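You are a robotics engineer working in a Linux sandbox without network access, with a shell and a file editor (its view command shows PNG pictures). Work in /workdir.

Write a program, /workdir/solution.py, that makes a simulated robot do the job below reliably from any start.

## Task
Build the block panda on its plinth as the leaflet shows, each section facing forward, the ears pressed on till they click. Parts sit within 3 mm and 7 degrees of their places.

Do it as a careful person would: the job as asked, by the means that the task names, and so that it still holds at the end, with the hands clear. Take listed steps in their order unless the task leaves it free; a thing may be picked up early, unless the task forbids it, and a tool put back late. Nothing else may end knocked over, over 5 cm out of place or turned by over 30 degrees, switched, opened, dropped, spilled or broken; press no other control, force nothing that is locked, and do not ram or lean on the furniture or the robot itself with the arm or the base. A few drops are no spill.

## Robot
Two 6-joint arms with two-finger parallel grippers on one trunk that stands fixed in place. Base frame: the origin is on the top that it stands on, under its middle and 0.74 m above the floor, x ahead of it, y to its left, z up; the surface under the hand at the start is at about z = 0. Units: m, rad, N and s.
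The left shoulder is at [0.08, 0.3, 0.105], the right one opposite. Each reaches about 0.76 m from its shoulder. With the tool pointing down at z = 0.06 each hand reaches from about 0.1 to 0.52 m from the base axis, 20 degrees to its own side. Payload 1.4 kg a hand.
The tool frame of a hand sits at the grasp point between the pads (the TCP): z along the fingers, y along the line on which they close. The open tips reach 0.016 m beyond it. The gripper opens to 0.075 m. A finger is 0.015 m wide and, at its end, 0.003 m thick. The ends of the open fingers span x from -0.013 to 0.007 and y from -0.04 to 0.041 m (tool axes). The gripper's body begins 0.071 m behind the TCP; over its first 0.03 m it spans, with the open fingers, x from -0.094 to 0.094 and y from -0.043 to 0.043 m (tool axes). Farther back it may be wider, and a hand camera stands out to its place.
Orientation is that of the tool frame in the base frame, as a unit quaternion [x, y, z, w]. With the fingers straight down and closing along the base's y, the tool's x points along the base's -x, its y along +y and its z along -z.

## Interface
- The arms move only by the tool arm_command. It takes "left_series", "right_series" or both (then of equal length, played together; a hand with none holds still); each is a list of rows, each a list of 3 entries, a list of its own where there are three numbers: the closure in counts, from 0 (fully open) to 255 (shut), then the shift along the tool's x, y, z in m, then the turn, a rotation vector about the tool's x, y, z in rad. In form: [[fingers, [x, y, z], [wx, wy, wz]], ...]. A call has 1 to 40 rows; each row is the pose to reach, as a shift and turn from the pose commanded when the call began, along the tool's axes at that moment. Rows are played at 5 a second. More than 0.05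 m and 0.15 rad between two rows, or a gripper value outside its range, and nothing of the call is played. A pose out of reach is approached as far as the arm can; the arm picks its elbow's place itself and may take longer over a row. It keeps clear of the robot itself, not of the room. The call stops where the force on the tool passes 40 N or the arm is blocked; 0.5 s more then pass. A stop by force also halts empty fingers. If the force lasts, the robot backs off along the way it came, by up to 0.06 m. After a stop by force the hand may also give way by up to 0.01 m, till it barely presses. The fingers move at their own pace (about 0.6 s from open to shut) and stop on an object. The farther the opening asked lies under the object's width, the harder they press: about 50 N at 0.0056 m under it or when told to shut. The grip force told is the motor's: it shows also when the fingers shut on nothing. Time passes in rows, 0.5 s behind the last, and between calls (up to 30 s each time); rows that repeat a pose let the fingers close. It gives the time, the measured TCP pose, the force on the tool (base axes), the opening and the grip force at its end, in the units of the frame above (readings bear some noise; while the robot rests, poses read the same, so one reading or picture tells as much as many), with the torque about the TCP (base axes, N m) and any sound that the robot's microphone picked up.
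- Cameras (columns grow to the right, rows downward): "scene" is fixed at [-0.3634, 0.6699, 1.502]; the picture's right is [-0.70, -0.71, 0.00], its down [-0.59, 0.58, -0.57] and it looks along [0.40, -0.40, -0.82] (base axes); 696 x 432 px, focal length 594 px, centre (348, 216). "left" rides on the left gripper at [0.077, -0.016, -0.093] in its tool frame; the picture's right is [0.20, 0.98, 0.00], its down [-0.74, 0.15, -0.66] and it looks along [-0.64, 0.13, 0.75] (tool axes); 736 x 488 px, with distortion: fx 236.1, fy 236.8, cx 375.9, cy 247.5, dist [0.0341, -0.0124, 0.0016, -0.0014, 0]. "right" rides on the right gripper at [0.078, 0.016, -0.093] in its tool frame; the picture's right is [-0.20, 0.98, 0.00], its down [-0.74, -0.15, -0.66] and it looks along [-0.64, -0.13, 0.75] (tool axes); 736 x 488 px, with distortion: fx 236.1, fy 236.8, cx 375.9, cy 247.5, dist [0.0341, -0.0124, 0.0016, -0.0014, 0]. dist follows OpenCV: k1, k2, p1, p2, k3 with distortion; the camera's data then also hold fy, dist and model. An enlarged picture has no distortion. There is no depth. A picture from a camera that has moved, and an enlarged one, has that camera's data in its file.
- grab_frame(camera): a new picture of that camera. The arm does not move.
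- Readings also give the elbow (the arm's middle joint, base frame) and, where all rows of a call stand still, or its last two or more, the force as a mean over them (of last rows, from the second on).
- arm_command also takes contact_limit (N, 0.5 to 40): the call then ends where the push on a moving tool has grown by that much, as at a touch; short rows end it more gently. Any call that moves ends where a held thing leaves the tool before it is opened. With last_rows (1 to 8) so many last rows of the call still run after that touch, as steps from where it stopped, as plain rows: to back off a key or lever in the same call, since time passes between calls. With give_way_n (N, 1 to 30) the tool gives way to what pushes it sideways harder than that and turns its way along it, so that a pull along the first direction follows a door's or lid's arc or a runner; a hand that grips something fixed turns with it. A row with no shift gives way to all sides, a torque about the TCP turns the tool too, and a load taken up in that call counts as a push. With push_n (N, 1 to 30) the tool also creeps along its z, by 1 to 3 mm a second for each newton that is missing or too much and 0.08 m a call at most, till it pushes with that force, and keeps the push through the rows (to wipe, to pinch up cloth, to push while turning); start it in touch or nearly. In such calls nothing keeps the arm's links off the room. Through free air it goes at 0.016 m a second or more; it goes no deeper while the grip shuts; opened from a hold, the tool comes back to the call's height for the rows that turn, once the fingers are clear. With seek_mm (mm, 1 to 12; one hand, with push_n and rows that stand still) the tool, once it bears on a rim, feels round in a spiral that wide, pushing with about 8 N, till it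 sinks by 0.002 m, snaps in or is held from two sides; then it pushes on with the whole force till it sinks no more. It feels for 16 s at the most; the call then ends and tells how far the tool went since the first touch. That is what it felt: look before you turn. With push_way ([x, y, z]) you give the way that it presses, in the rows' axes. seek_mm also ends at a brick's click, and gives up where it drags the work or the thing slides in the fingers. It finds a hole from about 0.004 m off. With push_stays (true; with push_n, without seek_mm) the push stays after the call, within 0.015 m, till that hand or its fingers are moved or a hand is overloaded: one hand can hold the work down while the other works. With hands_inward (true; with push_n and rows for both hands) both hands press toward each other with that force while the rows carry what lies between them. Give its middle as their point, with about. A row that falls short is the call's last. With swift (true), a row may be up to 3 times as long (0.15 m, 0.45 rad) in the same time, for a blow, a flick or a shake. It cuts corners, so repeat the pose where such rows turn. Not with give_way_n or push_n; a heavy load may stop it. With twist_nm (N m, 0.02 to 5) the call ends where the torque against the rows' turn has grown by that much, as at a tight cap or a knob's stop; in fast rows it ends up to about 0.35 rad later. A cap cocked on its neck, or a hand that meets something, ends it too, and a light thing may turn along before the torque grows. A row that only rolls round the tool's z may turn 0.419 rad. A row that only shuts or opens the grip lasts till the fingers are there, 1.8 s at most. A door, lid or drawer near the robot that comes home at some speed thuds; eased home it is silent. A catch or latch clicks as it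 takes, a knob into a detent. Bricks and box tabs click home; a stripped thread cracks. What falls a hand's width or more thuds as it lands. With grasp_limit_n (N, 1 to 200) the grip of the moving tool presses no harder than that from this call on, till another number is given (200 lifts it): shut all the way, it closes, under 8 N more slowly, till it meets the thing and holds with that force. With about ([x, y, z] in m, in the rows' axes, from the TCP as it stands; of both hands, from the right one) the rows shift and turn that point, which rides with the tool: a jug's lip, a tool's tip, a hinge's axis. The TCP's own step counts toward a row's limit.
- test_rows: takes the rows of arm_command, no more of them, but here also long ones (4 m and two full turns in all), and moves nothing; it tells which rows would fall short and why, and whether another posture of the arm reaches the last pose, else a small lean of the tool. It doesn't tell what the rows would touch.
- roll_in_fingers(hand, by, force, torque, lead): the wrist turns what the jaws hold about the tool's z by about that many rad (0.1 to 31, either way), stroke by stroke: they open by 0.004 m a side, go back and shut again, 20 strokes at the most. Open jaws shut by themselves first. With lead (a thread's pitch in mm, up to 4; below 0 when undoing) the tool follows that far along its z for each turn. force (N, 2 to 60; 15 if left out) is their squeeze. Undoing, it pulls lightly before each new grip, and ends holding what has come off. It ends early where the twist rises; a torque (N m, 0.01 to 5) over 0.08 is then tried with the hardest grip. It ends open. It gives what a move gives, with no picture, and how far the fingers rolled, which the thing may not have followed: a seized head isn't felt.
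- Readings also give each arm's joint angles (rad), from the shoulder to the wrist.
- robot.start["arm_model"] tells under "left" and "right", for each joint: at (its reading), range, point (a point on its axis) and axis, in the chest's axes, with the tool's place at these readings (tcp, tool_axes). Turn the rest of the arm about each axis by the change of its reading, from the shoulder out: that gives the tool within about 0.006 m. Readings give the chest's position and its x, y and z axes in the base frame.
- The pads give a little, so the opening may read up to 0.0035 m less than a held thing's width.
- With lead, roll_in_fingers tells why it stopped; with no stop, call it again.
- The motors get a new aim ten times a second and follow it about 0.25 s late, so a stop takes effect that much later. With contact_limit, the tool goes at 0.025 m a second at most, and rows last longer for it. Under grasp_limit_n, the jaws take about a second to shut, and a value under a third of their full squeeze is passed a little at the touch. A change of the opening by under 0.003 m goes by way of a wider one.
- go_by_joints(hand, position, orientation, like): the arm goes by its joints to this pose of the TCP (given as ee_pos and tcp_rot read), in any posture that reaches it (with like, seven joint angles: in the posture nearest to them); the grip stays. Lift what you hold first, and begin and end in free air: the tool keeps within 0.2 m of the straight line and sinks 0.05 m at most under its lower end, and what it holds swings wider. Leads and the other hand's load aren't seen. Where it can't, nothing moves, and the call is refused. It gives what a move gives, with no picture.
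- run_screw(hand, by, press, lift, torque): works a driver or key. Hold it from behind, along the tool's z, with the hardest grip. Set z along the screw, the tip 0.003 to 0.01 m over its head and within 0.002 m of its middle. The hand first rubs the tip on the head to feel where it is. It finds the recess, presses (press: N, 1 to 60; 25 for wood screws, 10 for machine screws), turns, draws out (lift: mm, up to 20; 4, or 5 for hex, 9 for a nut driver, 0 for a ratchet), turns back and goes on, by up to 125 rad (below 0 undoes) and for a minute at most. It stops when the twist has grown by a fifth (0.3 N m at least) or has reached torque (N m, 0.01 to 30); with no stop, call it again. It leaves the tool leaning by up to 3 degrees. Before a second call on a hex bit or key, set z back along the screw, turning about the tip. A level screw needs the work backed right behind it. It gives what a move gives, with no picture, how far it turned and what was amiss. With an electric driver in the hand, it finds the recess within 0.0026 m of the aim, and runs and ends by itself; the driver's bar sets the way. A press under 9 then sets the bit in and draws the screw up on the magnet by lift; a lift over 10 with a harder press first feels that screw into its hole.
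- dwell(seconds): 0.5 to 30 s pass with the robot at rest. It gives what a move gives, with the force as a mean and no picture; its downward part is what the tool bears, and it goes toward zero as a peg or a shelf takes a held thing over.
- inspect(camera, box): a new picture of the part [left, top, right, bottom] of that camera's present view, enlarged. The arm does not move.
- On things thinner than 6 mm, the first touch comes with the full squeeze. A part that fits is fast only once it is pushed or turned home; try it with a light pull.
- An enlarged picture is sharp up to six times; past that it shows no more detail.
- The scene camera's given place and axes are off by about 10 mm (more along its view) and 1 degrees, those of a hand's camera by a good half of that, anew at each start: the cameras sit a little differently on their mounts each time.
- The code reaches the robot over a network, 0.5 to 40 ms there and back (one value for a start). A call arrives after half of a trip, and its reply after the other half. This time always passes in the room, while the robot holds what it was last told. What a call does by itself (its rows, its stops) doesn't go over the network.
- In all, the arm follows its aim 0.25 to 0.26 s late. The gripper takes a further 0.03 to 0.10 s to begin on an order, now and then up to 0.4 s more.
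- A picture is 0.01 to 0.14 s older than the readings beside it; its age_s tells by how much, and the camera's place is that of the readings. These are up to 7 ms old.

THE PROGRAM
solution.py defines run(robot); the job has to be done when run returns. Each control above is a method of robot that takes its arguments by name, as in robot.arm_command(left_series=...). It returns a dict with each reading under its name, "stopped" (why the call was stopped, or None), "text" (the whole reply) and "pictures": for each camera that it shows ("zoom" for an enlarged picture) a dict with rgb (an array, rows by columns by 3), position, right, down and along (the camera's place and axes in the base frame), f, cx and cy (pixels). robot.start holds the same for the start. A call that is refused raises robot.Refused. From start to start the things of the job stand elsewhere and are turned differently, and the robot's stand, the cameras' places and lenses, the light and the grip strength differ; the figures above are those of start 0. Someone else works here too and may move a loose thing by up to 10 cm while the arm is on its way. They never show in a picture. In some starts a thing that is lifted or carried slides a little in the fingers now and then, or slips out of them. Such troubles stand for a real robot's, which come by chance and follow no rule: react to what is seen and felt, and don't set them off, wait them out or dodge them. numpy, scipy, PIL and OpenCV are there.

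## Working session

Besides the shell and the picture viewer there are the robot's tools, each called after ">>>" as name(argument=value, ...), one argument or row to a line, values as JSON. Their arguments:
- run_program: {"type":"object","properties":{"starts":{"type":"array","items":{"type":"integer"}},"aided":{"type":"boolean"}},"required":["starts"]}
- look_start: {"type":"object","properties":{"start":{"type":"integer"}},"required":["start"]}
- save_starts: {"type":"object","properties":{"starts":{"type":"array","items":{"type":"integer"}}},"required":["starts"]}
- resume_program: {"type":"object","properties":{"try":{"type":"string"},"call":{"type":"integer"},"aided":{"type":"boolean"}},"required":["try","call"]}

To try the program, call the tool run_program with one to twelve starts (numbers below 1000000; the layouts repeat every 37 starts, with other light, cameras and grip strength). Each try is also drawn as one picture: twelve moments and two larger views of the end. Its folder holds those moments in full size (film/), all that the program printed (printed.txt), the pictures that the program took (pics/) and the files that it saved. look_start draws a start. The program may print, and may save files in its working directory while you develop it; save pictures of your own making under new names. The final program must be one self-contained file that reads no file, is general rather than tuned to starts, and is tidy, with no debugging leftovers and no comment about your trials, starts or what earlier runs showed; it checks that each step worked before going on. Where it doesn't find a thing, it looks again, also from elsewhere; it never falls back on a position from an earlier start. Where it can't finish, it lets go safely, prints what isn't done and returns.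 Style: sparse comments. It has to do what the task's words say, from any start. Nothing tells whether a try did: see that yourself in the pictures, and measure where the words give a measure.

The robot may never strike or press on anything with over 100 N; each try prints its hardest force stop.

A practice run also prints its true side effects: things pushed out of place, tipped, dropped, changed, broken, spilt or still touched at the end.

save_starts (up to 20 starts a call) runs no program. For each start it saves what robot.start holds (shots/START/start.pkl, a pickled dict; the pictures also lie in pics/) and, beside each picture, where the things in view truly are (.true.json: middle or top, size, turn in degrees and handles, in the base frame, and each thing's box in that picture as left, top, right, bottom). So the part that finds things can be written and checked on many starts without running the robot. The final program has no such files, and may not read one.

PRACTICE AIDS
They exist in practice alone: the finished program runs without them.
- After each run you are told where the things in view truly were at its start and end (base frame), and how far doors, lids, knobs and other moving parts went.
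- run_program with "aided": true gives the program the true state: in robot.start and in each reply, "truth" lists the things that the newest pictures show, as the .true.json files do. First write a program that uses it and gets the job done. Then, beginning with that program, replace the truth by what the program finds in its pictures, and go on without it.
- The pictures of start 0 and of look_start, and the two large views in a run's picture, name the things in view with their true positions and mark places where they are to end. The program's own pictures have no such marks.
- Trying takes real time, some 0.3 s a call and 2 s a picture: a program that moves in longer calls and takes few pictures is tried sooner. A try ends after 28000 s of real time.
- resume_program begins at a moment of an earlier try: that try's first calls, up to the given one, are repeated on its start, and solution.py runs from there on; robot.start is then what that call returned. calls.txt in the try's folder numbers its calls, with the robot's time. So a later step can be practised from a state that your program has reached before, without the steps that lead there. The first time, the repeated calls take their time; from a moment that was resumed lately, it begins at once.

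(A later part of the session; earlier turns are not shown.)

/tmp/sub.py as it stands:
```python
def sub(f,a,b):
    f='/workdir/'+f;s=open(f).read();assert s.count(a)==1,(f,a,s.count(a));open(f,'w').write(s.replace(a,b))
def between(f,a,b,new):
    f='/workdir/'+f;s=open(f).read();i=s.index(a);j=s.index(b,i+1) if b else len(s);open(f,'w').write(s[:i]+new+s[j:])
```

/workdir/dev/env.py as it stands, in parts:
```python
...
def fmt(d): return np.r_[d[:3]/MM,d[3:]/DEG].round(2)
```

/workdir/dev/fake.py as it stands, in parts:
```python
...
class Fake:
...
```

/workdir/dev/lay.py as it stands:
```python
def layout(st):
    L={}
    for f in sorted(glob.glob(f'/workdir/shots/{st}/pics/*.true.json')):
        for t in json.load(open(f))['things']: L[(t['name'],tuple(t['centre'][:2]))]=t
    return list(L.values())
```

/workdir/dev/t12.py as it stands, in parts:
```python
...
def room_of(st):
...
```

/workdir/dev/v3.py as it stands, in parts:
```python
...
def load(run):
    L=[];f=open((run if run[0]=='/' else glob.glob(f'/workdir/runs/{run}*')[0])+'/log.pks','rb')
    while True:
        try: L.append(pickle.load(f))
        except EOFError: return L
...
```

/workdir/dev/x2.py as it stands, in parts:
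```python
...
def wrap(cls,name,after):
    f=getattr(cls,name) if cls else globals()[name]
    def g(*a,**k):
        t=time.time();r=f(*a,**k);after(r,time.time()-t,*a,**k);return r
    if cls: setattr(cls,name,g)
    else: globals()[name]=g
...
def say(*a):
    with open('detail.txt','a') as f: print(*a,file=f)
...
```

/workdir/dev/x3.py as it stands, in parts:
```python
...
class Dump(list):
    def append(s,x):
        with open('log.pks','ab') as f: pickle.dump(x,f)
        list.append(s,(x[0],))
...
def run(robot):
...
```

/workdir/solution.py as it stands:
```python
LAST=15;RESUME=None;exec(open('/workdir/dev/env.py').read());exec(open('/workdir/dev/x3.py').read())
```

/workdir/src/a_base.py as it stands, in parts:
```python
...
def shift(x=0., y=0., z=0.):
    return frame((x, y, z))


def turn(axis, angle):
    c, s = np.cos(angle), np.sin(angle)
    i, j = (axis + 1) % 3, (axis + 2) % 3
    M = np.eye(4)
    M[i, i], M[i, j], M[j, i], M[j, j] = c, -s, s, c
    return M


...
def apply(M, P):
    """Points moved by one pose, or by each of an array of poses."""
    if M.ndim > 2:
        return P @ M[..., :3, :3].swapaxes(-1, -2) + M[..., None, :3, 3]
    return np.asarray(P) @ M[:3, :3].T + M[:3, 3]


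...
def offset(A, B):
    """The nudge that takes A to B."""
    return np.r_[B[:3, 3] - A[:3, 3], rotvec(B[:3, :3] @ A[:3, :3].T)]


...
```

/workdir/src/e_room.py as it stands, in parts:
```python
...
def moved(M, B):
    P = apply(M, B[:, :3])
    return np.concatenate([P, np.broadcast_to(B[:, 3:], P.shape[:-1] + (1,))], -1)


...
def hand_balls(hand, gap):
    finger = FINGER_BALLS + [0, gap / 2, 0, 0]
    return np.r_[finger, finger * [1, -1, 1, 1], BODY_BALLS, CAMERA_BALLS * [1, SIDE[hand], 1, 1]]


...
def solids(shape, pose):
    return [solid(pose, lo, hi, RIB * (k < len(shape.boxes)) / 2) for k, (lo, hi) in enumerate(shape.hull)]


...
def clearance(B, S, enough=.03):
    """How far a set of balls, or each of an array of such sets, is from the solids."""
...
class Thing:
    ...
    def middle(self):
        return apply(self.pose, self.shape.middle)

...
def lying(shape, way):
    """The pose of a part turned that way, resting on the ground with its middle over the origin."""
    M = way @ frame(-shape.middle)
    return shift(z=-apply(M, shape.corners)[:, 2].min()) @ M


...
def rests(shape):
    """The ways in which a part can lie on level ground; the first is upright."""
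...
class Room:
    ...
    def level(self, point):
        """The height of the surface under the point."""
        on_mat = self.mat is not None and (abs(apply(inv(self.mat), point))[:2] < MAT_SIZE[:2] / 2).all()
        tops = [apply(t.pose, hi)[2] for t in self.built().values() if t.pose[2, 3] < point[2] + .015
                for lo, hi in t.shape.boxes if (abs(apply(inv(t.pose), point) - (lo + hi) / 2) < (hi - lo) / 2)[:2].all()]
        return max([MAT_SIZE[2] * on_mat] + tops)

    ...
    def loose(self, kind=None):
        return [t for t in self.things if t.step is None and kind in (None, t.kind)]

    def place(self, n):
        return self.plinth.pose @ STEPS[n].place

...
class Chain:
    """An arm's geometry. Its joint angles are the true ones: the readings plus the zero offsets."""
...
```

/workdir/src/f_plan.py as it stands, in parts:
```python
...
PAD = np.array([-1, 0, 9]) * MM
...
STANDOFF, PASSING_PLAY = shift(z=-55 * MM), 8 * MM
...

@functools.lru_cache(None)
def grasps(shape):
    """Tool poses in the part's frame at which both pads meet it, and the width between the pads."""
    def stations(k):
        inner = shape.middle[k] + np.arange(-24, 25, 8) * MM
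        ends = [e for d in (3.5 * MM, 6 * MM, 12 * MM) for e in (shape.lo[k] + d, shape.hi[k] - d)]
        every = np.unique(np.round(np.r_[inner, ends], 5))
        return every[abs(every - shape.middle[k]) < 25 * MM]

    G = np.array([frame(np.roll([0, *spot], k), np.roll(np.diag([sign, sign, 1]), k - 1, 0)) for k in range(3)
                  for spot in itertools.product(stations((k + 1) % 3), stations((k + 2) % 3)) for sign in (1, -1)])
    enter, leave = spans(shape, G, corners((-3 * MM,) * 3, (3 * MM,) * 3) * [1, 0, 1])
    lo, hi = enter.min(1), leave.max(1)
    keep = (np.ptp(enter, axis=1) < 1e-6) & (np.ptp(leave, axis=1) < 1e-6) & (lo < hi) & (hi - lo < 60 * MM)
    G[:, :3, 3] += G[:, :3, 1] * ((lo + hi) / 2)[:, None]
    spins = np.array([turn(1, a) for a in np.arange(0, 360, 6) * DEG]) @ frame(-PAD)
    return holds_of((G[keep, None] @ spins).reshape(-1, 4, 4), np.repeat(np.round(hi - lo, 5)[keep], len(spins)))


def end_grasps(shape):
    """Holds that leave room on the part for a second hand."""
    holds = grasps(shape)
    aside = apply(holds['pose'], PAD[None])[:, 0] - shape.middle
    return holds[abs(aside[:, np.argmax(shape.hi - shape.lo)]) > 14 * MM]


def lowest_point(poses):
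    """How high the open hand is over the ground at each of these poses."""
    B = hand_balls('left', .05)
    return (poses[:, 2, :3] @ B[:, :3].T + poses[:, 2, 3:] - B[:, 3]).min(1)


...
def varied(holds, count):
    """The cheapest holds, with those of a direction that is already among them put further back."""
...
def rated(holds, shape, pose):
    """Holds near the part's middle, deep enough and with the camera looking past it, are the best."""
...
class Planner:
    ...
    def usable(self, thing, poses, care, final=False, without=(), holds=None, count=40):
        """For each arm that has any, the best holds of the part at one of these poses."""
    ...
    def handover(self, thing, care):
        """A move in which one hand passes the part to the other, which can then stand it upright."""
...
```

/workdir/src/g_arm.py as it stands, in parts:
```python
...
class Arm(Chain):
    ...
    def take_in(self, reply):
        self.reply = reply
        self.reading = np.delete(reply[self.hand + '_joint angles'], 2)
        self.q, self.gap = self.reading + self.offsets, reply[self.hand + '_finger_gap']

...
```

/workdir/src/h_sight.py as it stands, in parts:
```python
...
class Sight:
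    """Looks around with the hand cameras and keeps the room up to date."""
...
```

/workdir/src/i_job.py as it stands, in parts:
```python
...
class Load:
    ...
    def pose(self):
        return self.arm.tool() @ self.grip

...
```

```bash
cd /workdir; cat dev/t12.py; cat dev/f2.py; cat dev/f1.py; wc -l dev/fake.py; (timeout 500 python dev/t14.py 1 14 eyes snout > /tmp/a.txt 2>&1 &); timeout 500 python dev/t14.py 2 30 arm leg foot ear 2>&1 | head -40; cat /tmp/a.txt | head -20
```

```text
exec(open('/workdir/dev/env.py').read());exec(open('/workdir/dev/lay.py').read())
def room_of(st):
    L=layout(st);room=Room();room.floor[:]=1
    room.things=[Thing(*true_pose(t)) for t in L if t['name'] in NAMES]
    best=None
    for x in (.345,.295):
        for y in np.arange(-.145,.31,.05):
            room.mat=shift(x,y);e=sum(abs(apply(t.pose,t.shape.corners)[:,2].min()-room.level(t.middle()))>.004 for t in room.things)+abs(y-room.things[0].pose[1,3])*3+abs(x+.02-room.things[0].pose[0,3])*3
            if best is None or e<best[0]: best=(e,x,y)
    room.plinth=room.things[0];room.plinth.step=0;room.mat=shift(*best[1:]);room.leaflet=shift(best[1]+.19,best[2])
    if st in (2,9): room.leaflet=shift(.535,{2:-.025,9:-.07}[st])
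    for t in room.things: t.pose[2,3]+=(room.level(t.middle()) if t.step is None else .009)-apply(t.pose,t.shape.corners)[:,2].min()
    return room
Chain.may_reach=lambda s,q: s.clear(q,.06,np.array(STAND[1:]))>0
if __name__=='__main__':
  rng=np.random.default_rng(int(sys.argv[1]))
  for st in map(int,sys.argv[2:] or range(20)):
    room=room_of(st);arms=[Chain(h) for h in HANDS];P=Planner(room,arms);pl=room.things[0];out=[];t0=time.time()
    for a,b in zip(arms,arms[::-1]): a.other=b;a.offsets=rng.normal(size=6)*2*DEG*(sys.argv[1]!='0')
    for n,s in enumerate(STEPS[1:],1):
        goal=pl.pose@s.place;res='';c=[t for t in room.things if t.kind==s.kind and t.step is None]
        if not c: room.things.append(Thing(s.kind,goal));room.things[-1].step=n;out.append('none');continue
        for _ in range(5):
            m=p=P.next_move(c,[goal]+[goal@HALF_TURN]*(s.kind in SYMMETRIC))
            if not m: t=c[0];res+='FAIL'+str(t.middle().round(2));break
            t=p.thing;final=p.final;a=p.arm;res+='*'*CARES.index(p.care)+('' if t in c else '('+t.kind+')')+a.hand[0]
            tool=t.pose@p.hold['pose'];q=a.solve(shift(z=rise_above(t.shape,t.pose,tool))@tool)[0]
            r=P.route(a,q,p.hold['width']+2*p.care.play);res+='!' if r is None else str(len(r))
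            a.q=a.solve(shift(z=.02)@tool)[0]
            q=a.solve(frame(apply(frame(R=goal[:3,:3]),s.aside)*final+[0,0,HOVER])@p.goal@p.hold['pose'])[0]
            r=None if q is None else P.route(a,q,p.hold['width'],moved(inv(p.hold['pose']),part_balls(t.shape)));res+='!' if r is None else str(len(r))
            t.pose=p.goal;tool=t.pose@p.hold['pose'];a.q=a.solve(shift(z=rise_above(t.shape,t.pose,tool))@tool)[0]
            r=P.route(a,PARKED,p.hold['width']+2*p.care.play);res+='!' if r is None else '';a.q=PARKED
            if final: break
        t.pose=goal;t.step=n;out.append(res)
    print('%2d'%st,' '.join(out),round(time.time()-t0,1),flush=True)
exec(open('/workdir/solution.py').read());exec(open('/workdir/dev/fake.py').read())
st=int(sys.argv[1]);os.makedirs(f'/tmp/f_start{st}',exist_ok=True);os.chdir(f'/tmp/f_start{st}');R=Fake(st,1);rng=np.random.default_rng(st)
room=R.room;pl=room.plinth;room.things=[pl];D={0:HERE}
for n,s in enumerate(STEPS[1:],1):
    D[n]=D[s.base]@about(s.place[:3,3],UP*rng.normal()*.7*DEG)@frame(np.r_[rng.normal(size=2)*.5+[.3,.2],0]*MM);t=Thing(s.kind,pl.pose@D[n]@s.place);t.step=n;room.things.append(t)
print(' | '.join('%s %.1f,%.1f,%.1f,%.1f'%(t.kind[:2],*fmt(offset(STEPS[t.step].place,inv(pl.pose)@t.pose))[[0,1,2,5]]) for t in room.things))
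def survey(S):
    r=S.room;r.mat,r.leaflet=room.mat,room.leaflet;r.plinth=Thing('plinth',shift(.003,-.002,.001)@pl.pose);r.plinth.step=0;r.things.append(r.plinth);S.learning=False
    for n,s in enumerate(STEPS[1:],1): t=Thing(s.kind,r.place(n));t.step=n;r.things.append(t)
    for a in S.arms: a.offsets=R.off[a.hand]+rng.normal(size=6)*.2*DEG;a.mount=R.mount[a.hand];a.take_in(a.reply)
Sight.survey=survey
run(R)
exec(open('/workdir/solution.py').read());exec(open('/workdir/dev/fake.py').read())
st=int(sys.argv[1]);os.makedirs(f'/tmp/f_start{st}',exist_ok=True);os.chdir(f'/tmp/f_start{st}');R=Fake(st,int(sys.argv[2]) if sys.argv[2:] else 0);t0=time.time();run(R)
print([(R.off[h]/DEG).round(1) for h in HANDS],R.t,R.calls,time.time()-t0)
63 dev/fake.py
16 leg up [-0. -1.  0.] [0.4  0.06]  r[59>-30]1 0.2
4 foot up [1. 0. 0.] [ 0.17 -0.27]  r[-6>-6]0 r[-29>60]1 1.1
19 arm up [ 0.  0. -1.] [0.43 0.14]  l[18>-74]H11 r[0>0]1 2.4
12 leg up [0. 1. 0.] [ 0.21 -0.06]  r[24>-22]H41 r[24>24]1 2.4
19 arm up [-0. -1.  0.] [ 0.38 -0.29]  r[30>70]H51 r[-6>-6]1 2.6
10 ear up [-1.  0.  0.] [ 0.3  -0.02]  r[-29>60]1 0.1
5 leg up [-1.  0.  0.] [0.32 0.05]  r[5>-25]H81 r[18>18]1 2.6
13 arm up [1. 0. 0.] [0.32 0.1 ]  l[18>76]H41 l[-17>-17]1 2.7
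1 foot up [1. 0. 0.] [ 0.29 -0.25]  r[-11>50]1 r[5>5]1 0.8
11 leg up [-0. -1.  0.] [0.21 0.21]  l[-47>42]1 0.2
7 foot up [-0. -1.  0.] [0.21 0.43]  l[-29>46]1 l[18>18]1 0.6
15 leg up [1. 0. 0.] [ 0.34 -0.21]  r[42>-53]H71 l[18>18]1 2.3
3 arm up [-0. -1.  0.] [ 0.38 -0.21]  r[5>-45]H41 l[18>18]1 2.4
3 leg up [-0. -1.  0.] [0.39 0.34]  l[18>80]H51 l[0>0]1 1.6
16 leg up [-0.  -0.2 -1. ] [0.4  0.06]  l[23>-79]H61 l[18>18]1 2.1
2 arm up [ 0.   0.9 -0.4] [0.23 0.32]  l[18>73]H31 l[24>24]1 2.4
4 leg up [-0.7  0.  -0.7] [0.41 0.11]  l[21>-15]0 l[36>-62]H71 r[18>18]1 2.4
9 ear up [0. 1. 0.] [0.23 0.26]  l[-35>54]1 0.1
0 arm up [-0. -1.  0.] [ 0.54 -0.27]  r[5>-46]H61 r[29>29]1 1.7
17 ear up [-0.6  0.  -0.8] [0.2 0.3]  l[-23>18]0 l[-35>54]1 0.6
19 ear up [0. 1. 0.] [ 0.28 -0.29]  r[-35>54]1 0.1
14 leg up [0. 1. 0.] [0.39 0.14]  l[23>-53]H41 l[18>18]1 2.3
18 foot up [-0. -1.  0.] [0.27 0.39]  l[-35>54]1 0.1
15 foot up [-1.  0.  0.] [0.44 0.26]  l[-11>50]1 l[24>24]1 0.6
2 foot up [-1.  0.  0.] [ 0.27 -0.19]  r[35>-38]1 l[29>29]1 1.0
16 foot up [1. 0. 0.] [0.14 0.21]  l[-12>-12]0 l[41>-32]1 l[18>18]1 2.2
18 foot up [1. 0. 0.] [0.27 0.39]  l[35>-38]1 l[18>18]1 0.7
12 leg up [-0. -1.  0.] [ 0.21 -0.06]  r[-35>54]1 0.3
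14 arm up [-1.  0.  0.] [0.47 0.18]  l[47>-42]1 0.1
9 snout up [ 0.  0. -1.] [0.35 0.27]  l[-23>61]0 l[-11>55]1 l[18>18]1 r[36>36]1 15.9
```

```bash
cd /workdir; cat dev/fake.py
```

```text
"""A kinematic stand-in robot, only to shake out the program's logic offline."""
exec(open('/workdir/dev/t12.py').read().split("if __name__")[0].replace("exec(open('/workdir/dev/env.py').read());",""))
RGB={WHITE:(215,208,190),BLACK:(52,53,49),RED:(175,55,45),YELLOW:(200,150,30),GREY:(130,126,118),BROWN:(122,88,60),MAT:(72,100,72),WOOD:(178,155,118),OTHER:(190,190,185)}
def box_shape(lo,hi,col):
    s=Shape();ring=np.array([[lo[0],lo[1]],[hi[0],lo[1]],[hi[0],hi[1]],[lo[0],hi[1]]]);s.boxes.append([lo,hi]);s.add(np.c_[ring,[hi[2]]*4],col,0,(9,9,0))
    for k in range(4): s.add(upright_quad(ring[k],ring[(k+1)%4],lo[2],hi[2]),col,2+k,(9,9,0))
    return s.finish()
del Chain.may_reach
class Fake:
    def test_rows(s,**k): return dict(text="")
    class Refused(Exception): pass
    def __init__(s,st,seed=0):
        s.rng=rng=np.random.default_rng(seed);s.room=room_of(st);s.start=d=pickle.load(open(f'/workdir/shots/{st}/start.pkl','rb'));s.t=0;s.calls=0
        s.q={h:np.delete(d[h+'_joint angles'],2) for h in HANDS};s.off={h:rng.normal(size=6)*2*DEG for h in HANDS};s.gap=dict.fromkeys(HANDS,.075);s.held={}
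        s.mount={h:nudge(inv(links(h,s.q[h])[-1])@pic_view(d['pictures'][h]).pose,rng.normal(size=6)*[.003,.003,.003,.008,.008,.008]) for h in HANDS}
        s.K=pic_view(d['pictures']['left']).K;s.leaf=[(box_shape((0,y,z),(.005,y+.042,z+.03),WHITE),s.room.leaflet@turn(1,LEAFLET_LEAN)) for y in np.arange(-.21,.2,.042) for z in np.arange(0,.29,.03)];s.hook=None;s.worst=1
    def tool(s,h): return links(h,s.q[h]+s.off[h])[-1]
    def draw(s,h,K,R=np.eye(3)):
        v=View(np.zeros((488,736,3),np.float32),K,s.tool(h)@s.mount[h]@frame(R=R));px=np.moveaxis(np.indices((488,736))[::-1],0,-1)
        g=v.on_level(px,.009);im=np.empty((488,736,3),np.float32);im[:]=RGB[WOOD];im[(abs(apply(inv(s.room.mat),g))[...,:2]<MAT_SIZE[:2]/2).all(2)]=RGB[MAT];im[(g[...,0]<-.08)|(g[...,0]>.74)]=RGB[OTHER]
        im[v.cover([solid(s.room.leaflet@turn(1,LEAFLET_LEAN),(0,-.21,0),(.004,.21,.3))])]=RGB[WHITE]
        d=Drawing(v,[t.body() for t in s.room.things]+[(f,s.tool(h)@M) for f,M in fingers(s.gap[h])],True,2)
        tab=np.float32([np.array(RGB[c])*(1 if k==0 or k==26 else .55+.37*((k*7)%11)/11) for c,k in zip(d.colour,d.kind)])[d.group][d.face]
        a=cv2.resize(np.float32(d.face>0),(736,488),interpolation=cv2.INTER_AREA)[...,None];tab[d.face==0]=0
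        im=im*(1-a)+cv2.resize(tab,(736,488),interpolation=cv2.INTER_AREA);im=smooth(im,.7)+s.rng.standard_normal(im.shape,np.float32)*2
        s.calls+=1
        return dict(rgb=np.clip(im,0,255).astype(np.uint8),f=K[0,0],cx=K[0,2],cy=K[1,2])
    def grab_frame(s,camera): K=s.K.copy();K[1,1]=K[0,0];return dict(pictures={camera:s.draw(camera,K)})
    def inspect(s,camera,box):
        k=736/(box[2]-box[0]);K=np.array([[s.K[0,0]*k,0,(s.K[0,2]-box[0])*k],[0,s.K[0,0]*k,(s.K[1,2]-box[1])*k],[0,0,1]]);return dict(pictures={'zoom':s.draw(camera,K)})
    def reply(s,stopped=None):
        r=dict(stopped=stopped,time=s.t,text='');s.calls+=1
        for h in HANDS: r.update({h+'_joint angles':np.insert(s.q[h],2,0),h+'_finger_gap':s.gap[h],h+'_ft_force':[0,0,0],h+'_finger_force':50.*(h in s.held)})
        return r
    def dwell(s,seconds): s.t+=seconds;return s.reply()
    def arm_command(s,left_series=None,right_series=None,**o):
        h,rows=('left',left_series) if left_series else ('right',right_series);A=links(h,s.q[h])[-1];last=HERE;assert 0<len(rows)<=40
        if s.hook: s.hook(s)
        for c,p,w in rows:
            M=frame(p,rot(w));d=offset(last,M);last=M;s.t+=.2
            if norm(d[:3])>.05 or norm(d[3:])>.15: raise s.Refused(str(d))
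            q=joints_for(h,A@M)
            if np.isfinite(q).all(): s.q[h]=np.clip(q,JOINT_LOW,JOINT_HIGH)
            want=.075*(1-c/255);T=s.tool(h)
            if h in s.held:
                t,G=s.held[h];t.pose=T@G
                if 'contact_limit' in o:
                    B=moved(t.pose,balls(skin(t.shape.lo+[.008,.008,0],t.shape.hi-[.008,.008,0],.008),0));S=np.array([x for u in s.room.things if u is not t for x in solids(u.shape,u.pose)[:len(u.shape.boxes)]]+mat_solids(s.room.mat)+STAND[:1]);e=clearance(B,S)-.0005*0
                    if e<-.0005:
                        s.q[h]=joints_for(h,shift(z=-e-.0005)@T)-s.off[h];t.pose=s.tool(h)@G;r=s.reply('contact');r.update({'heard':'snap'} if t.kind=='ear' else {});return r
                if want>s.gap[h]: 
                    del s.held[h];t.pose=frame(t.middle())@turn(2,heading(t.pose))@frame(-t.shape.middle) if t.upright() else t.pose
            if h not in s.held:
                if want<s.gap[h]-.001:
                    for t in s.room.things:
                        a,b=spans(t.shape,(inv(t.pose)@T)[None],PAD[None]);a,b=a[0,0],b[0,0]
                        if -s.gap[h]/2-.002<a<b<s.gap[h]/2+.002 and b-a>want:
                            t.pose=frame(-T[:3,1]*(a+b)/2)@t.pose;s.held[h]=t,inv(T)@t.pose;want=b-a
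                s.gap[h]=want
            B=moved(T,hand_balls(h,s.gap[h]));e=clearance(B,s.room.obstacles([t for t,_ in s.held.values()]))
            if e<-.003 and e<s.worst-.002: s.worst=e;print('  FAKE touch %.1f'%(e/MM),h,T[:3,3].round(3))
        s.t+=.5
        return s.reply()
```

```bash
sleep 200; cat /tmp/a.txt | head -20
```

```text
9 snout up [ 0.  0. -1.] [0.35 0.27]  l[-23>61]0 l[-11>55]1 l[18>18]1 r[36>36]1 15.9
15 snout up [0. 1. 0.] [0.34 0.19]  l[18>18]0 l[18>18]0 l[18>18]0 l[18>18]0 l[18>18]0 l[18>18]0 110.8
6 snout up [0. 1. 0.] [0.15 0.17]  r[30>30]0 l[18>18]0 l[18>18]0 l[18>18]0 l[18>18]0 l[18>18]0 94.9
11 eyes up [-1.  0.  0.] [ 0.4  -0.26]  r[5>-18]H31 l[29>29]1 2.4
16 snout up [1. 0. 0.] [0.33 0.56]  l[30>-37]1 l[24>24]1 1.0
9 eyes up [1. 0. 0.] [ 0.44 -0.36]  r[35>-53]1 0.1
9 eyes up [-0.  -0.3 -1. ] [ 0.44 -0.36]  r[12>81]H51 l[42>42]1 1.3
13 eyes up [-0. -1.  0.] [ 0.4  -0.06]  r[24>24]0 r[24>24]0 r[24>24]0 r[24>24]0 r[24>24]0 r[24>24]0 8.1
2 eyes up [0. 1. 0.] [ 0.59 -0.31]  r[30>43]H131 l[18>18]1 r[42>42]1 2.3
6 eyes up [1. 0. 0.] [ 0.44 -0.31]  r[6>96]H31 l[29>29]1 r[42>42]1 3.0
```

```bash
cd /workdir; pkill -f t14.py; cat > dev/t23.py <<'E'
exec(open('/workdir/dev/t12.py').read().split("if __name__")[0])
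rng=np.random.default_rng(0)
for kind in ['hip','belly','shoulder','scarf','snout','eyes','head']:
  for way in rests(SHAPES[kind])[1:]:
    room=room_of(3);room.things=[room.plinth];arms=[Chain(h) for h in HANDS];P=Planner(room,arms)
    for a,b in zip(arms,arms[::-1]): a.other=b
    t=Thing(kind,shift(.3,.33,.009)@turn(2,rng.uniform(0,7))@lying(SHAPES[kind],way));room.things.append(t);care=CARES[0];t0=time.time()
    shape, holds, stand, pairs = t.shape, end_grasps(t.shape), lying(t.shape, HERE), []
    M = stand @ holds['pose']
    seconds = holds[(abs(M[:, 2, 1]) < .1) & (M[:, 2, 2] < -.85) & (lowest_point(M) > 4 * MM)]
    seconds = varied(rated(seconds, shape, stand), 120);G=[]
    U=P.usable(t, [t.pose], care, holds=holds, count=20)
    for arm, takes in U.items():
        for first, second in itertools.product(takes, seconds):
            A, B = (moved(h['pose'], hand_balls(a.hand, h['width'] + PASSING_PLAY)) for a, h in ((arm, first), (arm.other, second)))
            G.append((cdist(A[:, :3], B[:, :3]) - A[:, 3:] - B[:, 3]).min())
    G=np.array(G+[-1]);print(kind,way[2,:3].round(1),[len(u) for u in U.values()],len(seconds),'best gap %.1f'%(G.max()/MM),(G>9*MM).sum(),bool(P.handover(t,care)),round(time.time()-t0,1),flush=True)
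E
timeout 550 python dev/t23.py 2>&1 | head -70
```

```text
hip [1. 0. 0.] [20, 20] 120 best gap 33.6 1213 True 3.7
hip [0. 1. 0.] [2] 120 best gap 17.3 15 True 0.7
hip [ 0.   0.5 -0.9] [20] 120 best gap 27.0 1113 True 1.7
hip [ 0.  0. -1.] [20] 120 best gap 26.2 776 True 2.3
hip [-0.  -0.5 -0.9] [20] 120 best gap 27.0 1088 True 2.3
hip [-0. -1.  0.] [14] 120 best gap 29.0 306 True 2.2
hip [-1.  0.  0.] [20, 20] 120 best gap 33.5 107 True 4.2
belly [1. 0. 0.] [20] 104 best gap 18.0 103 True 2.4
belly [0.7 0.7 0. ] [20] 104 best gap 29.6 550 True 2.0
belly [0. 1. 0.] [7] 104 best gap 30.1 112 True 1.0
belly [ 0.   0.5 -0.9] [20] 104 best gap 20.9 909 True 1.7
belly [-0.  -0.5 -0.9] [20] 104 best gap 20.6 858 True 1.7
belly [-0. -1.  0.] [20] 104 best gap 31.3 218 True 1.8
belly [-0.7  0.7  0. ] [20, 13] 104 best gap 31.8 925 True 2.6
belly [-1.  0.  0.] [20] 104 best gap 18.0 167 True 1.8
shoulder [1. 0. 0.] [20, 20] 120 best gap 33.5 277 True 4.0
shoulder [0. 1. 0.] [17] 120 best gap 35.3 402 True 2.0
shoulder [ 0.   0.5 -0.9] [20, 20] 120 best gap 34.1 2265 True 3.7
shoulder [ 0.  0. -1.] [20] 120 best gap 26.2 815 True 2.0
shoulder [-0.  -0.5 -0.9] [20] 120 best gap 26.8 1108 True 2.0
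shoulder [-0. -1.  0.] [16] 120 best gap 34.8 390 True 2.0
shoulder [-1.  0.  0.] [20, 20] 120 best gap 33.7 1512 True 4.2
scarf [1. 0. 0.] [20, 5] 120 best gap 26.4 1005 True 2.5
scarf [0.2 1.  0. ] [15, 11] 120 best gap 35.3 1424 False 8.8
scarf [ 0.   0.3 -0.9] [20, 1] 120 best gap 27.2 992 True 1.9
scarf [-0.  -0.5 -0.9] [15] 120 best gap 27.2 838 True 1.6
scarf [-0. -1.  0.] [13, 4] 120 best gap 29.0 268 True 1.8
scarf [-0.7  0.7  0. ] [20, 13] 120 best gap 35.5 1453 True 4.1
scarf [-1.  0.  0.] [20, 4] 120 best gap 4.7 0 False 2.3
snout [1. 0. 0.] [] 120 best gap -1000.0 0 False 0.4
snout [0. 1. 0.] [20, 8] 120 best gap 36.3 529 False 14.1
snout [ 0.   0.3 -0.9] [] 120 best gap -1000.0 0 False 0.3
snout [ 0.  0. -1.] [] 120 best gap -1000.0 0 False 0.3
snout [-0.  -0.3 -0.9] [] 120 best gap -1000.0 0 False 0.3
snout [-0. -1.  0.] [20] 120 best gap 35.0 367 False 14.1
snout [-1.  0.  0.] [] 120 best gap -1000.0 0 False 0.5
eyes [1. 0. 0.] [20] 120 best gap 41.5 530 True 2.2
eyes [0. 1. 0.] [20] 120 best gap 31.0 197 True 2.1
eyes [ 0.   0.7 -0.7] [] 120 best gap -1000.0 0 False 0.0
eyes [-0.  -0.3 -1. ] [20] 120 best gap 26.6 1075 True 2.0
eyes [-0. -1.  0.] [] 120 best gap -1000.0 0 False 0.4
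eyes [-1.  0.  0.] [20, 20] 120 best gap 42.4 1085 True 4.0
head [1. 0. 0.] [20, 20] 120 best gap 33.9 1409 True 4.1
head [0. 1. 0.] [20] 120 best gap 34.7 193 True 2.3
head [ 0.   0.3 -0.9] [20] 120 best gap 33.7 1091 True 2.0
head [-0.  -0.5 -0.9] [20] 120 best gap 35.0 1092 True 2.0
head [-0. -1.  0.] [20, 6] 120 best gap 35.3 346 True 2.5
head [-1.  0.  0.] [20, 20] 120 best gap 33.3 120 True 4.1
```

```bash
cd /workdir; cat > /tmp/e.py <<'E'
exec(open('/workdir/dev/sub.py').read())
sub('f_plan','''def grasps(shape):
    """Tool poses in the part's frame at which both pads meet it, and the width between the pads."""
    def stations(k):
        inner = shape.middle[k] + np.arange(-24, 25, 8) * MM''','''def grasps(shape, reach=25 * MM):
    """Tool poses in the part's frame at which both pads meet it, and the width between the pads."""
    def stations(k):
        inner = shape.middle[k] + np.arange(-32, 33, 8) * MM''')
sub('f_plan','return every[abs(every - shape.middle[k]) < 25 * MM]','return every[abs(every - shape.middle[k]) < reach]')
between('f_plan','def end_grasps(shape):','def lowest_point','''@functools.lru_cache(None)
def end_grasps(shape):
    """Holds that leave room on the part for a second hand."""
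    holds = grasps(shape, 37 * MM)
    aside = apply(holds['pose'], PAD[None])[:, 0] - shape.middle
    holds, own = holds[abs(aside[:, np.argmax(shape.hi - shape.lo)]) > 14 * MM], np.array(solids(shape, HERE))
    free = [clearance(moved(h['pose'], hand_balls('left', h['width'] + PASSING_PLAY)), own) for h in holds]
    return holds[np.array(free) > 2 * MM]


''')
E
cat dev/sub.py; python /tmp/e.py; sed -n 38,52p src/f_plan.py; timeout 550 python dev/t23.py 2>&1 | head -70
```

```text
def sub(f,a,b):
    f='/workdir/'+f;s=open(f).read();assert s.count(a)==1,(f,a,s.count(a));open(f,'w').write(s.replace(a,b))
def between(f,a,b,new):
    f='/workdir/'+f;s=open(f).read();i=s.index(a);j=s.index(b,i+1) if b else len(s);open(f,'w').write(s[:i]+new+s[j:])
    def stations(k):
        inner = shape.middle[k] + np.arange(-24, 25, 8) * MM
        ends = [e for d in (3.5 * MM, 6 * MM, 12 * MM) for e in (shape.lo[k] + d, shape.hi[k] - d)]
        every = np.unique(np.round(np.r_[inner, ends], 5))
        return every[abs(every - shape.middle[k]) < 25 * MM]

    G = np.array([frame(np.roll([0, *spot], k), np.roll(np.diag([sign, sign, 1]), k - 1, 0)) for k in range(3)
                  for spot in itertools.product(stations((k + 1) % 3), stations((k + 2) % 3)) for sign in (1, -1)])
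    enter, leave = spans(shape, G, corners((-3 * MM,) * 3, (3 * MM,) * 3) * [1, 0, 1])
    lo, hi = enter.min(1), leave.max(1)
    keep = (np.ptp(enter, axis=1) < 1e-6) & (np.ptp(leave, axis=1) < 1e-6) & (lo < hi) & (hi - lo < 60 * MM)
    G[:, :3, 3] += G[:, :3, 1] * ((lo + hi) / 2)[:, None]
    spins = np.array([turn(1, a) for a in np.arange(0, 360, 6) * DEG]) @ frame(-PAD)
    return holds_of((G[keep, None] @ spins).reshape(-1, 4, 4), np.repeat(np.round(hi - lo, 5)[keep], len(spins)))

hip [1. 0. 0.] [20, 20] 120 best gap 33.6 1213 True 4.0
hip [0. 1. 0.] [2] 120 best gap 17.3 15 True 0.7
hip [ 0.   0.5 -0.9] [20] 120 best gap 27.0 1113 True 2.0
hip [ 0.  0. -1.] [20] 120 best gap 26.2 776 True 2.0
hip [-0.  -0.5 -0.9] [20] 120 best gap 27.0 1088 True 1.9
hip [-0. -1.  0.] [14] 120 best gap 29.0 306 True 1.9
hip [-1.  0.  0.] [20, 20] 120 best gap 33.5 107 True 4.1
belly [1. 0. 0.] [20] 104 best gap 18.0 103 True 2.1
belly [0.7 0.7 0. ] [20] 104 best gap 29.6 550 True 1.9
belly [0. 1. 0.] [7] 104 best gap 30.1 112 True 1.1
belly [ 0.   0.5 -0.9] [20] 104 best gap 20.9 909 True 1.9
belly [-0.  -0.5 -0.9] [20] 104 best gap 20.6 858 True 1.9
belly [-0. -1.  0.] [20] 104 best gap 31.3 218 True 2.0
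belly [-0.7  0.7  0. ] [20, 13] 104 best gap 31.8 925 True 3.1
belly [-1.  0.  0.] [20] 104 best gap 18.0 167 True 2.0
shoulder [1. 0. 0.] [20, 20] 120 best gap 33.5 277 True 4.4
shoulder [0. 1. 0.] [17] 120 best gap 35.3 402 True 1.9
shoulder [ 0.   0.5 -0.9] [20, 20] 120 best gap 34.1 2265 True 3.8
shoulder [ 0.  0. -1.] [20] 120 best gap 26.2 815 True 2.1
shoulder [-0.  -0.5 -0.9] [20] 120 best gap 26.8 1108 True 2.2
shoulder [-0. -1.  0.] [16] 120 best gap 34.8 390 True 2.0
shoulder [-1.  0.  0.] [20, 20] 120 best gap 33.7 1512 True 4.4
scarf [1. 0. 0.] [20, 5] 120 best gap 26.4 1005 True 2.5
scarf [0.2 1.  0. ] [15, 11] 120 best gap 35.3 1424 False 9.7
scarf [ 0.   0.3 -0.9] [20, 1] 120 best gap 27.2 992 True 2.1
scarf [-0.  -0.5 -0.9] [15] 120 best gap 27.2 838 True 1.8
scarf [-0. -1.  0.] [13, 4] 120 best gap 29.0 268 True 1.9
scarf [-0.7  0.7  0. ] [20, 13] 120 best gap 35.5 1453 True 4.5
scarf [-1.  0.  0.] [20, 4] 120 best gap 4.7 0 False 2.2
snout [1. 0. 0.] [] 120 best gap -1000.0 0 False 0.4
snout [0. 1. 0.] [20, 8] 120 best gap 36.3 529 False 14.6
snout [ 0.   0.3 -0.9] [] 120 best gap -1000.0 0 False 0.3
snout [ 0.  0. -1.] [] 120 best gap -1000.0 0 False 0.3
snout [-0.  -0.3 -0.9] [] 120 best gap -1000.0 0 False 0.3
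snout [-0. -1.  0.] [20] 120 best gap 35.0 367 False 14.2
snout [-1.  0.  0.] [] 120 best gap -1000.0 0 False 0.5
eyes [1. 0. 0.] [20] 120 best gap 41.5 530 True 2.3
eyes [0. 1. 0.] [20] 120 best gap 31.0 197 True 2.2
eyes [ 0.   0.7 -0.7] [] 120 best gap -1000.0 0 False 0.0
eyes [-0.  -0.3 -1. ] [20] 120 best gap 26.6 1075 True 1.9
eyes [-0. -1.  0.] [] 120 best gap -1000.0 0 False 0.4
eyes [-1.  0.  0.] [20, 20] 120 best gap 42.4 1085 True 4.1
head [1. 0. 0.] [20, 20] 120 best gap 33.9 1409 True 4.2
head [0. 1. 0.] [20] 120 best gap 34.7 193 True 2.2
head [ 0.   0.3 -0.9] [20] 120 best gap 33.7 1091 True 2.1
head [-0.  -0.5 -0.9] [20] 120 best gap 35.0 1092 True 2.0
head [-0. -1.  0.] [20, 6] 120 best gap 35.3 346 True 2.6
head [-1.  0.  0.] [20, 20] 120 best gap 33.3 120 True 4.2Traceback (most recent call last):
  File "/tmp/e.py", line 2, in <module>
    sub('f_plan','''def grasps(shape):
    ~~~^^^^^^^^^^^^^^^^^^^^^^^^^^^^^^^
        """Tool poses in the part's frame at which both pads meet it, and the width between the pads."""
        ^^^^^^^^^^^^^^^^^^^^^^^^^^^^^^^^^^^^^^^^^^^^^^^^^^^^^^^^^^^^^^^^^^^^^^^^^^^^^^^^^^^^^^^^^^^^^^^^
    ...<3 lines>...
        def stations(k):
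        ^^^^^^^^^^^^^^^^
            inner = shape.middle[k] + np.arange(-32, 33, 8) * MM''')
            ^^^^^^^^^^^^^^^^^^^^^^^^^^^^^^^^^^^^^^^^^^^^^^^^^^^^^^^^
  File "<string>", line 2, in sub
FileNotFoundError: [Errno 2] No such file or directory: '/workdir/f_plan'
```

```bash
cd /workdir; sed -i "s/'f_plan'/'src\/f_plan.py'/" /tmp/e.py; python /tmp/e.py; timeout 550 python dev/t23.py 2>&1 | head -70
```

```text
hip [1. 0. 0.] [20, 20] 120 best gap 51.7 1571 True 6.3
hip [0. 1. 0.] [20] 120 best gap 31.4 299 True 2.0
hip [ 0.   0.5 -0.9] [20] 120 best gap 30.4 1111 True 2.0
hip [ 0.  0. -1.] [20] 120 best gap 30.0 776 True 2.1
hip [-0.  -0.5 -0.9] [20] 120 best gap 30.1 1105 True 1.9
hip [-0. -1.  0.] [20] 120 best gap 32.7 336 True 2.1
hip [-1.  0.  0.] [20, 20] 120 best gap 51.7 472 True 4.0
belly [1. 0. 0.] [20] 104 best gap 45.8 355 True 4.4
belly [0.7 0.7 0. ] [20] 104 best gap 30.1 557 True 1.8
belly [0. 1. 0.] [20] 104 best gap 24.8 195 True 1.9
belly [ 0.   0.5 -0.9] [20] 104 best gap 20.9 909 True 1.8
belly [-0.  -0.5 -0.9] [20] 104 best gap 20.6 858 True 1.8
belly [-0. -1.  0.] [20] 104 best gap 25.1 188 True 2.0
belly [-0.7  0.7  0. ] [20, 20] 104 best gap 46.7 1380 True 3.3
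belly [-1.  0.  0.] [20] 104 best gap 45.8 478 True 1.9
shoulder [1. 0. 0.] [20, 20] 120 best gap 46.7 661 True 6.7
shoulder [0. 1. 0.] [20] 120 best gap 29.0 307 True 2.0
shoulder [ 0.   0.5 -0.9] [20, 20] 120 best gap 41.4 2238 True 3.8
shoulder [ 0.  0. -1.] [20] 120 best gap 26.2 803 True 2.1
shoulder [-0.  -0.5 -0.9] [20] 120 best gap 26.8 1107 True 2.1
shoulder [-0. -1.  0.] [20] 120 best gap 29.0 331 True 2.0
shoulder [-1.  0.  0.] [20, 20] 120 best gap 46.7 2069 True 4.2
scarf [1. 0. 0.] [20, 5] 111 best gap 50.5 1695 True 4.6
scarf [0.2 1.  0. ] [20, 20] 111 best gap 54.0 2273 True 3.9
scarf [ 0.   0.3 -0.9] [20, 1] 111 best gap 31.1 662 True 2.0
scarf [-0.  -0.5 -0.9] [20] 111 best gap 31.1 972 True 1.9
scarf [-0. -1.  0.] [20, 9] 111 best gap 42.6 727 True 2.7
scarf [-0.7  0.7  0. ] [20, 20] 111 best gap 45.2 955 True 3.4
scarf [-1.  0.  0.] [20, 8] 111 best gap 44.4 284 True 2.6
snout [1. 0. 0.] [20, 20] 120 best gap 57.8 2336 True 5.9
snout [0. 1. 0.] [20, 10] 120 best gap 59.5 1388 True 2.9
snout [ 0.   0.3 -0.9] [20] 120 best gap 58.1 1200 True 2.1
snout [ 0.  0. -1.] [20, 2] 120 best gap 57.8 1320 True 2.3
snout [-0.  -0.3 -0.9] [4] 120 best gap 58.0 240 True 0.7
snout [-0. -1.  0.] [20] 120 best gap 37.9 922 True 2.0
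snout [-1.  0.  0.] [20] 120 best gap 57.5 863 True 2.3
eyes [1. 0. 0.] [20, 12] 120 best gap 58.7 1776 True 5.8
eyes [0. 1. 0.] [20] 120 best gap 38.4 219 True 2.0
eyes [ 0.   0.7 -0.7] [] 120 best gap -1000.0 0 False 0.0
eyes [-0.  -0.3 -1. ] [20] 120 best gap 32.2 1076 True 2.2
eyes [-0. -1.  0.] [20, 18] 120 best gap 56.2 1701 True 3.5
eyes [-1.  0.  0.] [20, 20] 120 best gap 52.4 1759 True 4.1
head [1. 0. 0.] [20, 20] 120 best gap 56.0 1543 True 6.9
head [0. 1. 0.] [20] 120 best gap 40.6 317 True 2.0
head [ 0.   0.3 -0.9] [20] 120 best gap 43.5 1092 True 2.2
head [-0.  -0.5 -0.9] [20] 120 best gap 56.5 1111 True 1.9
head [-0. -1.  0.] [20, 20] 120 best gap 58.5 1141 True 3.7
head [-1.  0.  0.] [20, 20] 120 best gap 54.7 230 True 4.1
```

```bash
cd /workdir; cat >> dev/x3.py <<'E'
wrap(Job,'see_offer',lambda r,dt,job,taker,doubt: say(' offer',fmt(offset(job.load.pose(),job.load.thing.pose)).round(1)))
wrap(Planner,'handover',lambda p,dt,*a: p and say(' handover %.1fs'%dt,p.arm.hand,p.goal[:3,3].round(2),'z1',(p.goal@p.hold['pose'])[:3,2].round(2),'z2',(p.goal@p.sequel.hold['pose'])[:3,2].round(2)))
E
cat > dev/f3.py <<'E'
exec(open('/workdir/solution.py').read());exec(open('/workdir/dev/fake.py').read())
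st,kind,w=int(sys.argv[1]),sys.argv[2],int(sys.argv[3]);os.makedirs(f'/tmp/f_start{st}',exist_ok=True);os.chdir(f'/tmp/f_start{st}');R=Fake(st,1);rng=np.random.default_rng(st)
room=R.room;n=next(i for i,s in enumerate(STEPS) if s.kind==kind);LAST=n
for i in range(1,n):
    t=room.loose(STEPS[i].kind)[0];t.step=i;t.pose=room.place(i)
t=room.loose(kind)[0];p=t.middle();t.pose=shift(*p[:2],room.level(p))@turn(2,rng.uniform(0,7))@lying(t.shape,rests(t.shape)[w])
def survey(S):
    r=S.room;r.mat,r.leaflet=room.mat,room.leaflet;S.learning=False;r.floor[:]=1
    for u in room.things: v=Thing(u.kind,shift(.003,-.002,.001)@u.pose);v.step=u.step;v.lead=1e4;r.things.append(v)
    r.plinth=r.things[0]
    for a in S.arms: a.offsets=R.off[a.hand]+rng.normal(size=6)*.3*DEG;a.mount=R.mount[a.hand];a.take_in(a.reply)
Sight.survey=survey
run(R)
E
cat solution.py; (timeout 500 python dev/f3.py 3 hip 4 2>&1 | head -20 &) ; timeout 500 python dev/f3.py 7 snout 2 2>&1 | head -20; sleep 5; cut -c1-200 /tmp/f_start3/detail.txt | head -90
```

```text
LAST=15;RESUME=None;exec(open('/workdir/dev/env.py').read());exec(open('/workdir/dev/x3.py').read())
Traceback (most recent call last):
  File "/workdir/src/h_sight.py", line 213, in identify
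    found = guesses(view, point, radius / 2, kinds, lambda shape: [HERE], level, others, belief)
  File "<string>", line 8, in g
  File "<string>", line 14, in on_guess
  File "<string>", line 5, in append
AttributeError: Can't get local object 'Sight.identify.<locals>.<lambda>'
real 10 calls 50
Traceback (most recent call last):
  File "/workdir/src/h_sight.py", line 213, in identify
    found = guesses(view, point, radius / 2, kinds, lambda shape: [HERE], level, others, belief)
  File "<string>", line 8, in g
  File "<string>", line 14, in on_guess
  File "<string>", line 5, in append
AttributeError: Can't get local object 'Sight.identify.<locals>.<lambda>'
real 14 calls 32
STATE call 0 built 1 t 0 0
 handover 3.7s left [0.23 0.05 0.28] z1 [ 0.24 -0.97 -0.04] z2 [-0.24  0.97  0.04]
PLAN 3.8s ('hip', 'left', False, 0, 40, 'tilt', 6, -80)
  play r 12  err [ 0.  0.  0.  0. -0.  0.] F [0 0 0] gap 75.0  
travel 0.0s right [ 0.31 -0.59  0.26] [ 0.  0.  0.  0. -0.  0.]
  play l 18  err [ 0.  0. -0.  0. -0.  0.] F [0 0 0] gap 49.1  
travel 0.1s left [0.15 0.46 0.06] [ 0.  0. -0.  0. -0.  0.]
  refit 1 0.2s hip [1.04 0.99 0.64] [ 0.1  0.3 -0.5 -0.3  0.4  0.2]
  play l 2 {'contact_limit': 20} err [ 0. -0.  0.  0. -0. -0.] F [0 0 0] gap 49.1  
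  play l 7 {'contact_limit': 12} err [-0.  0. -0. -0.  0. -0.] F [0 0 0] gap 49.1  
  play l 3  err [-0. -0.  0. -0.  0. -0.] F [0 0 0] gap 40.0  
  play l 4  err [ 0. -0. -0.  0. -0.  0.] F [0 0 0] gap 40.0  
  refit 2 0.2s hip [1.01 1.   0.76] [-0.1 -0.1 -0.  -0.1  0.  -0. ]
 grip [ 0.16  0.01 -0.    0.05  0.05  0.01]
  play l 27  err [ 0.  0.  0.  0. -0.  0.] F [0 0 0] gap 40.0  
travel 0.1s left [0.25 0.05 0.27] [ 0.  0.  0.  0. -0.  0.]
  refit 3 0.3s hip [1.  1.  0.7] [ 0. -0. -0. -0.  0.  0.]
  play r 27  err [-0. -0. -0. -0.  0.  0.] F [0 0 0] gap 55.9  
travel 0.1s right [ 0.23 -0.02  0.28] [-0. -0. -0. -0.  0.  0.]
  refit 4 0.4s hip [0.99 1.   0.71] [-5.1 -2.9 -6.7 -0.5  1.4 -0.6]
 offer [-5.1 -2.9 -6.7 -0.5  1.4 -0.6]
  play r 6 {'contact_limit': 12} err [-0. -0. -0. -0.  0. -0.] F [0 0 0] gap 55.9  
  refit 5 0.3s hip [1.  1.  0.7] [ 0.2 -0.2 -0.3 -0.  -0.1 -0. ]
 offer [-4.9 -3.1 -7.  -0.5  1.3 -0.6]
  play r 6 {'contact_limit': 12} err [ 0. -0.  0.  0. -0.  0.] F [0 0 0] gap 55.9  
  play r 3  err [-0.  0.  0.  0. -0.  0.] F [0 0 0] gap 40.0  
  play l 3  err [ 0. -0. -0.  0.  0. -0.] F [0 0 0] gap 55.9  
  play l 6  err [ 0.  0.  0.  0. -0.  0.] F [0 0 0] gap 55.9  
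  play l 21  err [-0.  0. -0.  0.  0.  0.] F [0 0 0] gap 55.9  
travel 0.1s left [0.31 0.59 0.26] [-0.  0.  0.  0.  0. -0.]
  refit 6 0.5s hip [0.99 1.   0.73] [ 0.1 -0.3  0.  -0.1 -0.1 -0. ]
  play r 23  err [ 0.  0. -0.  0.  0.  0.] F [0 0 0] gap 40.0  
travel 0.1s right [0.26 0.03 0.05] [0. 0. 0. 0. 0. 0.]
  refit 7 0.3s hip [0.99 1.   0.74] [-0.1 -0.  -0.  -0.1  0.   0. ]
  play r 2 {'contact_limit': 20} err [ 0. -0.  0.  0.  0. -0.] F [0 0 0] gap 40.0  
  play r 7 {'contact_limit': 12} err [ 0.   0.   1.7 -0.   0.   0. ] F [0 0 0] gap 40.0 STOP contact 
  play r 3  err [ 0.  0.  0.  0. -0.  0.] F [0 0 0] gap 50.6  
  play r 5  err [-0.  0.  0.  0. -0. -0.] F [0 0 0] gap 50.6  
  refit 8 0.3s hip [1.04 1.   0.75] [-0.2 -0.2 -0.2 -0.6  0.5 -0. ]
  play r 14  err [ 0. -0.  0. -0.  0.  0.] F [0 0 0] gap 75.0  
travel 0.1s right [0.23 0.02 0.15] [ 0. -0.  0. -0.  0.  0.]
```

```bash
cd /workdir; cat dev/x2.py | cut -c1-260
```

```text
exec(open('/workdir/dev/lay.py').read())
import re,traceback
LOG=[]
def start_no(): return int(re.search(r'start(\d+)',os.getcwd()).group(1))
def wrap(cls,name,after):
    f=getattr(cls,name) if cls else globals()[name]
    def g(*a,**k):
        t=time.time();r=f(*a,**k);after(r,time.time()-t,*a,**k);return r
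    if cls: setattr(cls,name,g)
    else: globals()[name]=g
def pack(v): return (np.clip(v.rgb,0,255).astype(np.uint8),v.K,v.pose.copy(),v.valid>.5)
def kind_of(s): return next((k for k in SHAPES if SHAPES[k] is s),None)
def on_guess(r,dt,view,*a): 
    LOG.append(('guess',pack(view),a[:5],[(kind_of(s),M) for s,M in a[5]],a[6],[(g.score,g.kind,g.rigid.pose,tuple(g.match)) for g in r]))
    say(' guess %d %.1fs'%(len(LOG)-1,dt),'tipped'*(len(a[3])>1),a[0][:2].round(2),[(g.kind,round(g.score),np.round(g.match[:3],2).tolist()) for g in r[:2]])
def say(*a):
    with open('detail.txt','a') as f: print(*a,file=f)
wrap(None,'guesses',on_guess)
wrap(Sight,'overview',lambda r,dt,s,arm: LOG.append(('frame',pack(r),arm.hand,arm.reading,[(t.kind,t.pose) for t in s.room.things])))
wrap(Sight,'forget',lambda r,dt,s,t: say('FORGET',t.kind,t.middle()))
wrap(Sight,'second_look',lambda r,dt,s,t: say('second look',t.kind,round(t.lead)))
wrap(Arm,'find_mount',lambda r,dt,arm,views: LOG.append(('mount',[pack(v) for v in views],arm.mount,arm.gap)))
wrap(Sight,'travel',lambda r,dt,s,arm,q,*a,**k: say('travel %.1fs'%dt,arm.hand,arm.tool()[:3,3].round(2),fmt(offset(arm.tool(q),arm.tool())).round(1)))
def compare(room):
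    T=[true_pose(t) for t in layout(start_no()%37) if t['name'] in NAMES];out=[];E=[]
    for t in room.things:
        k,M=min(T,key=lambda a:norm(apply(a[1],SHAPES[a[0]].middle)-t.middle()));d=min([offset(M@W,t.pose) for W in [HERE]+[HALF_TURN]*(k in SYMMETRIC)],key=lambda d:norm(d[3:]))
        if k!=t.kind or norm(d[:3])>.02 or norm(d[3:])>6*DEG: out.append((t.kind,k,t.middle().round(2).tolist(),fmt(d).round().tolist()))
        else: E.append(fmt(d))
    print('n',len(room.things),'max err',abs(np.array(E)).max(0).round(1),'bad',out)
def run(robot):
    open('detail.txt','w');t0=time.time()
    arms=[Arm(robot,h) for h in HANDS];room=Room()
    for a,b in zip(arms,arms[::-1]): a.other=b
    S=Sight(room,arms,Planner(room,arms))
    try:
        S.survey()
        compare(room);print('views',sum(l[0]=='frame' for l in LOG),'real %.0f'%(time.time()-t0),S.missing(),[(a.offsets/DEG).round(1) for a in arms])
        for s in S.sightings: say(s.arm.hand,s.thing.kind,fmt(offset(s.thing.pose,s.arm.camera(s.reading)@s.relative)))
    except Exception: traceback.print_exc(file=sys.stdout)
    pickle.dump(LOG,open('log.pkl','wb'))
```

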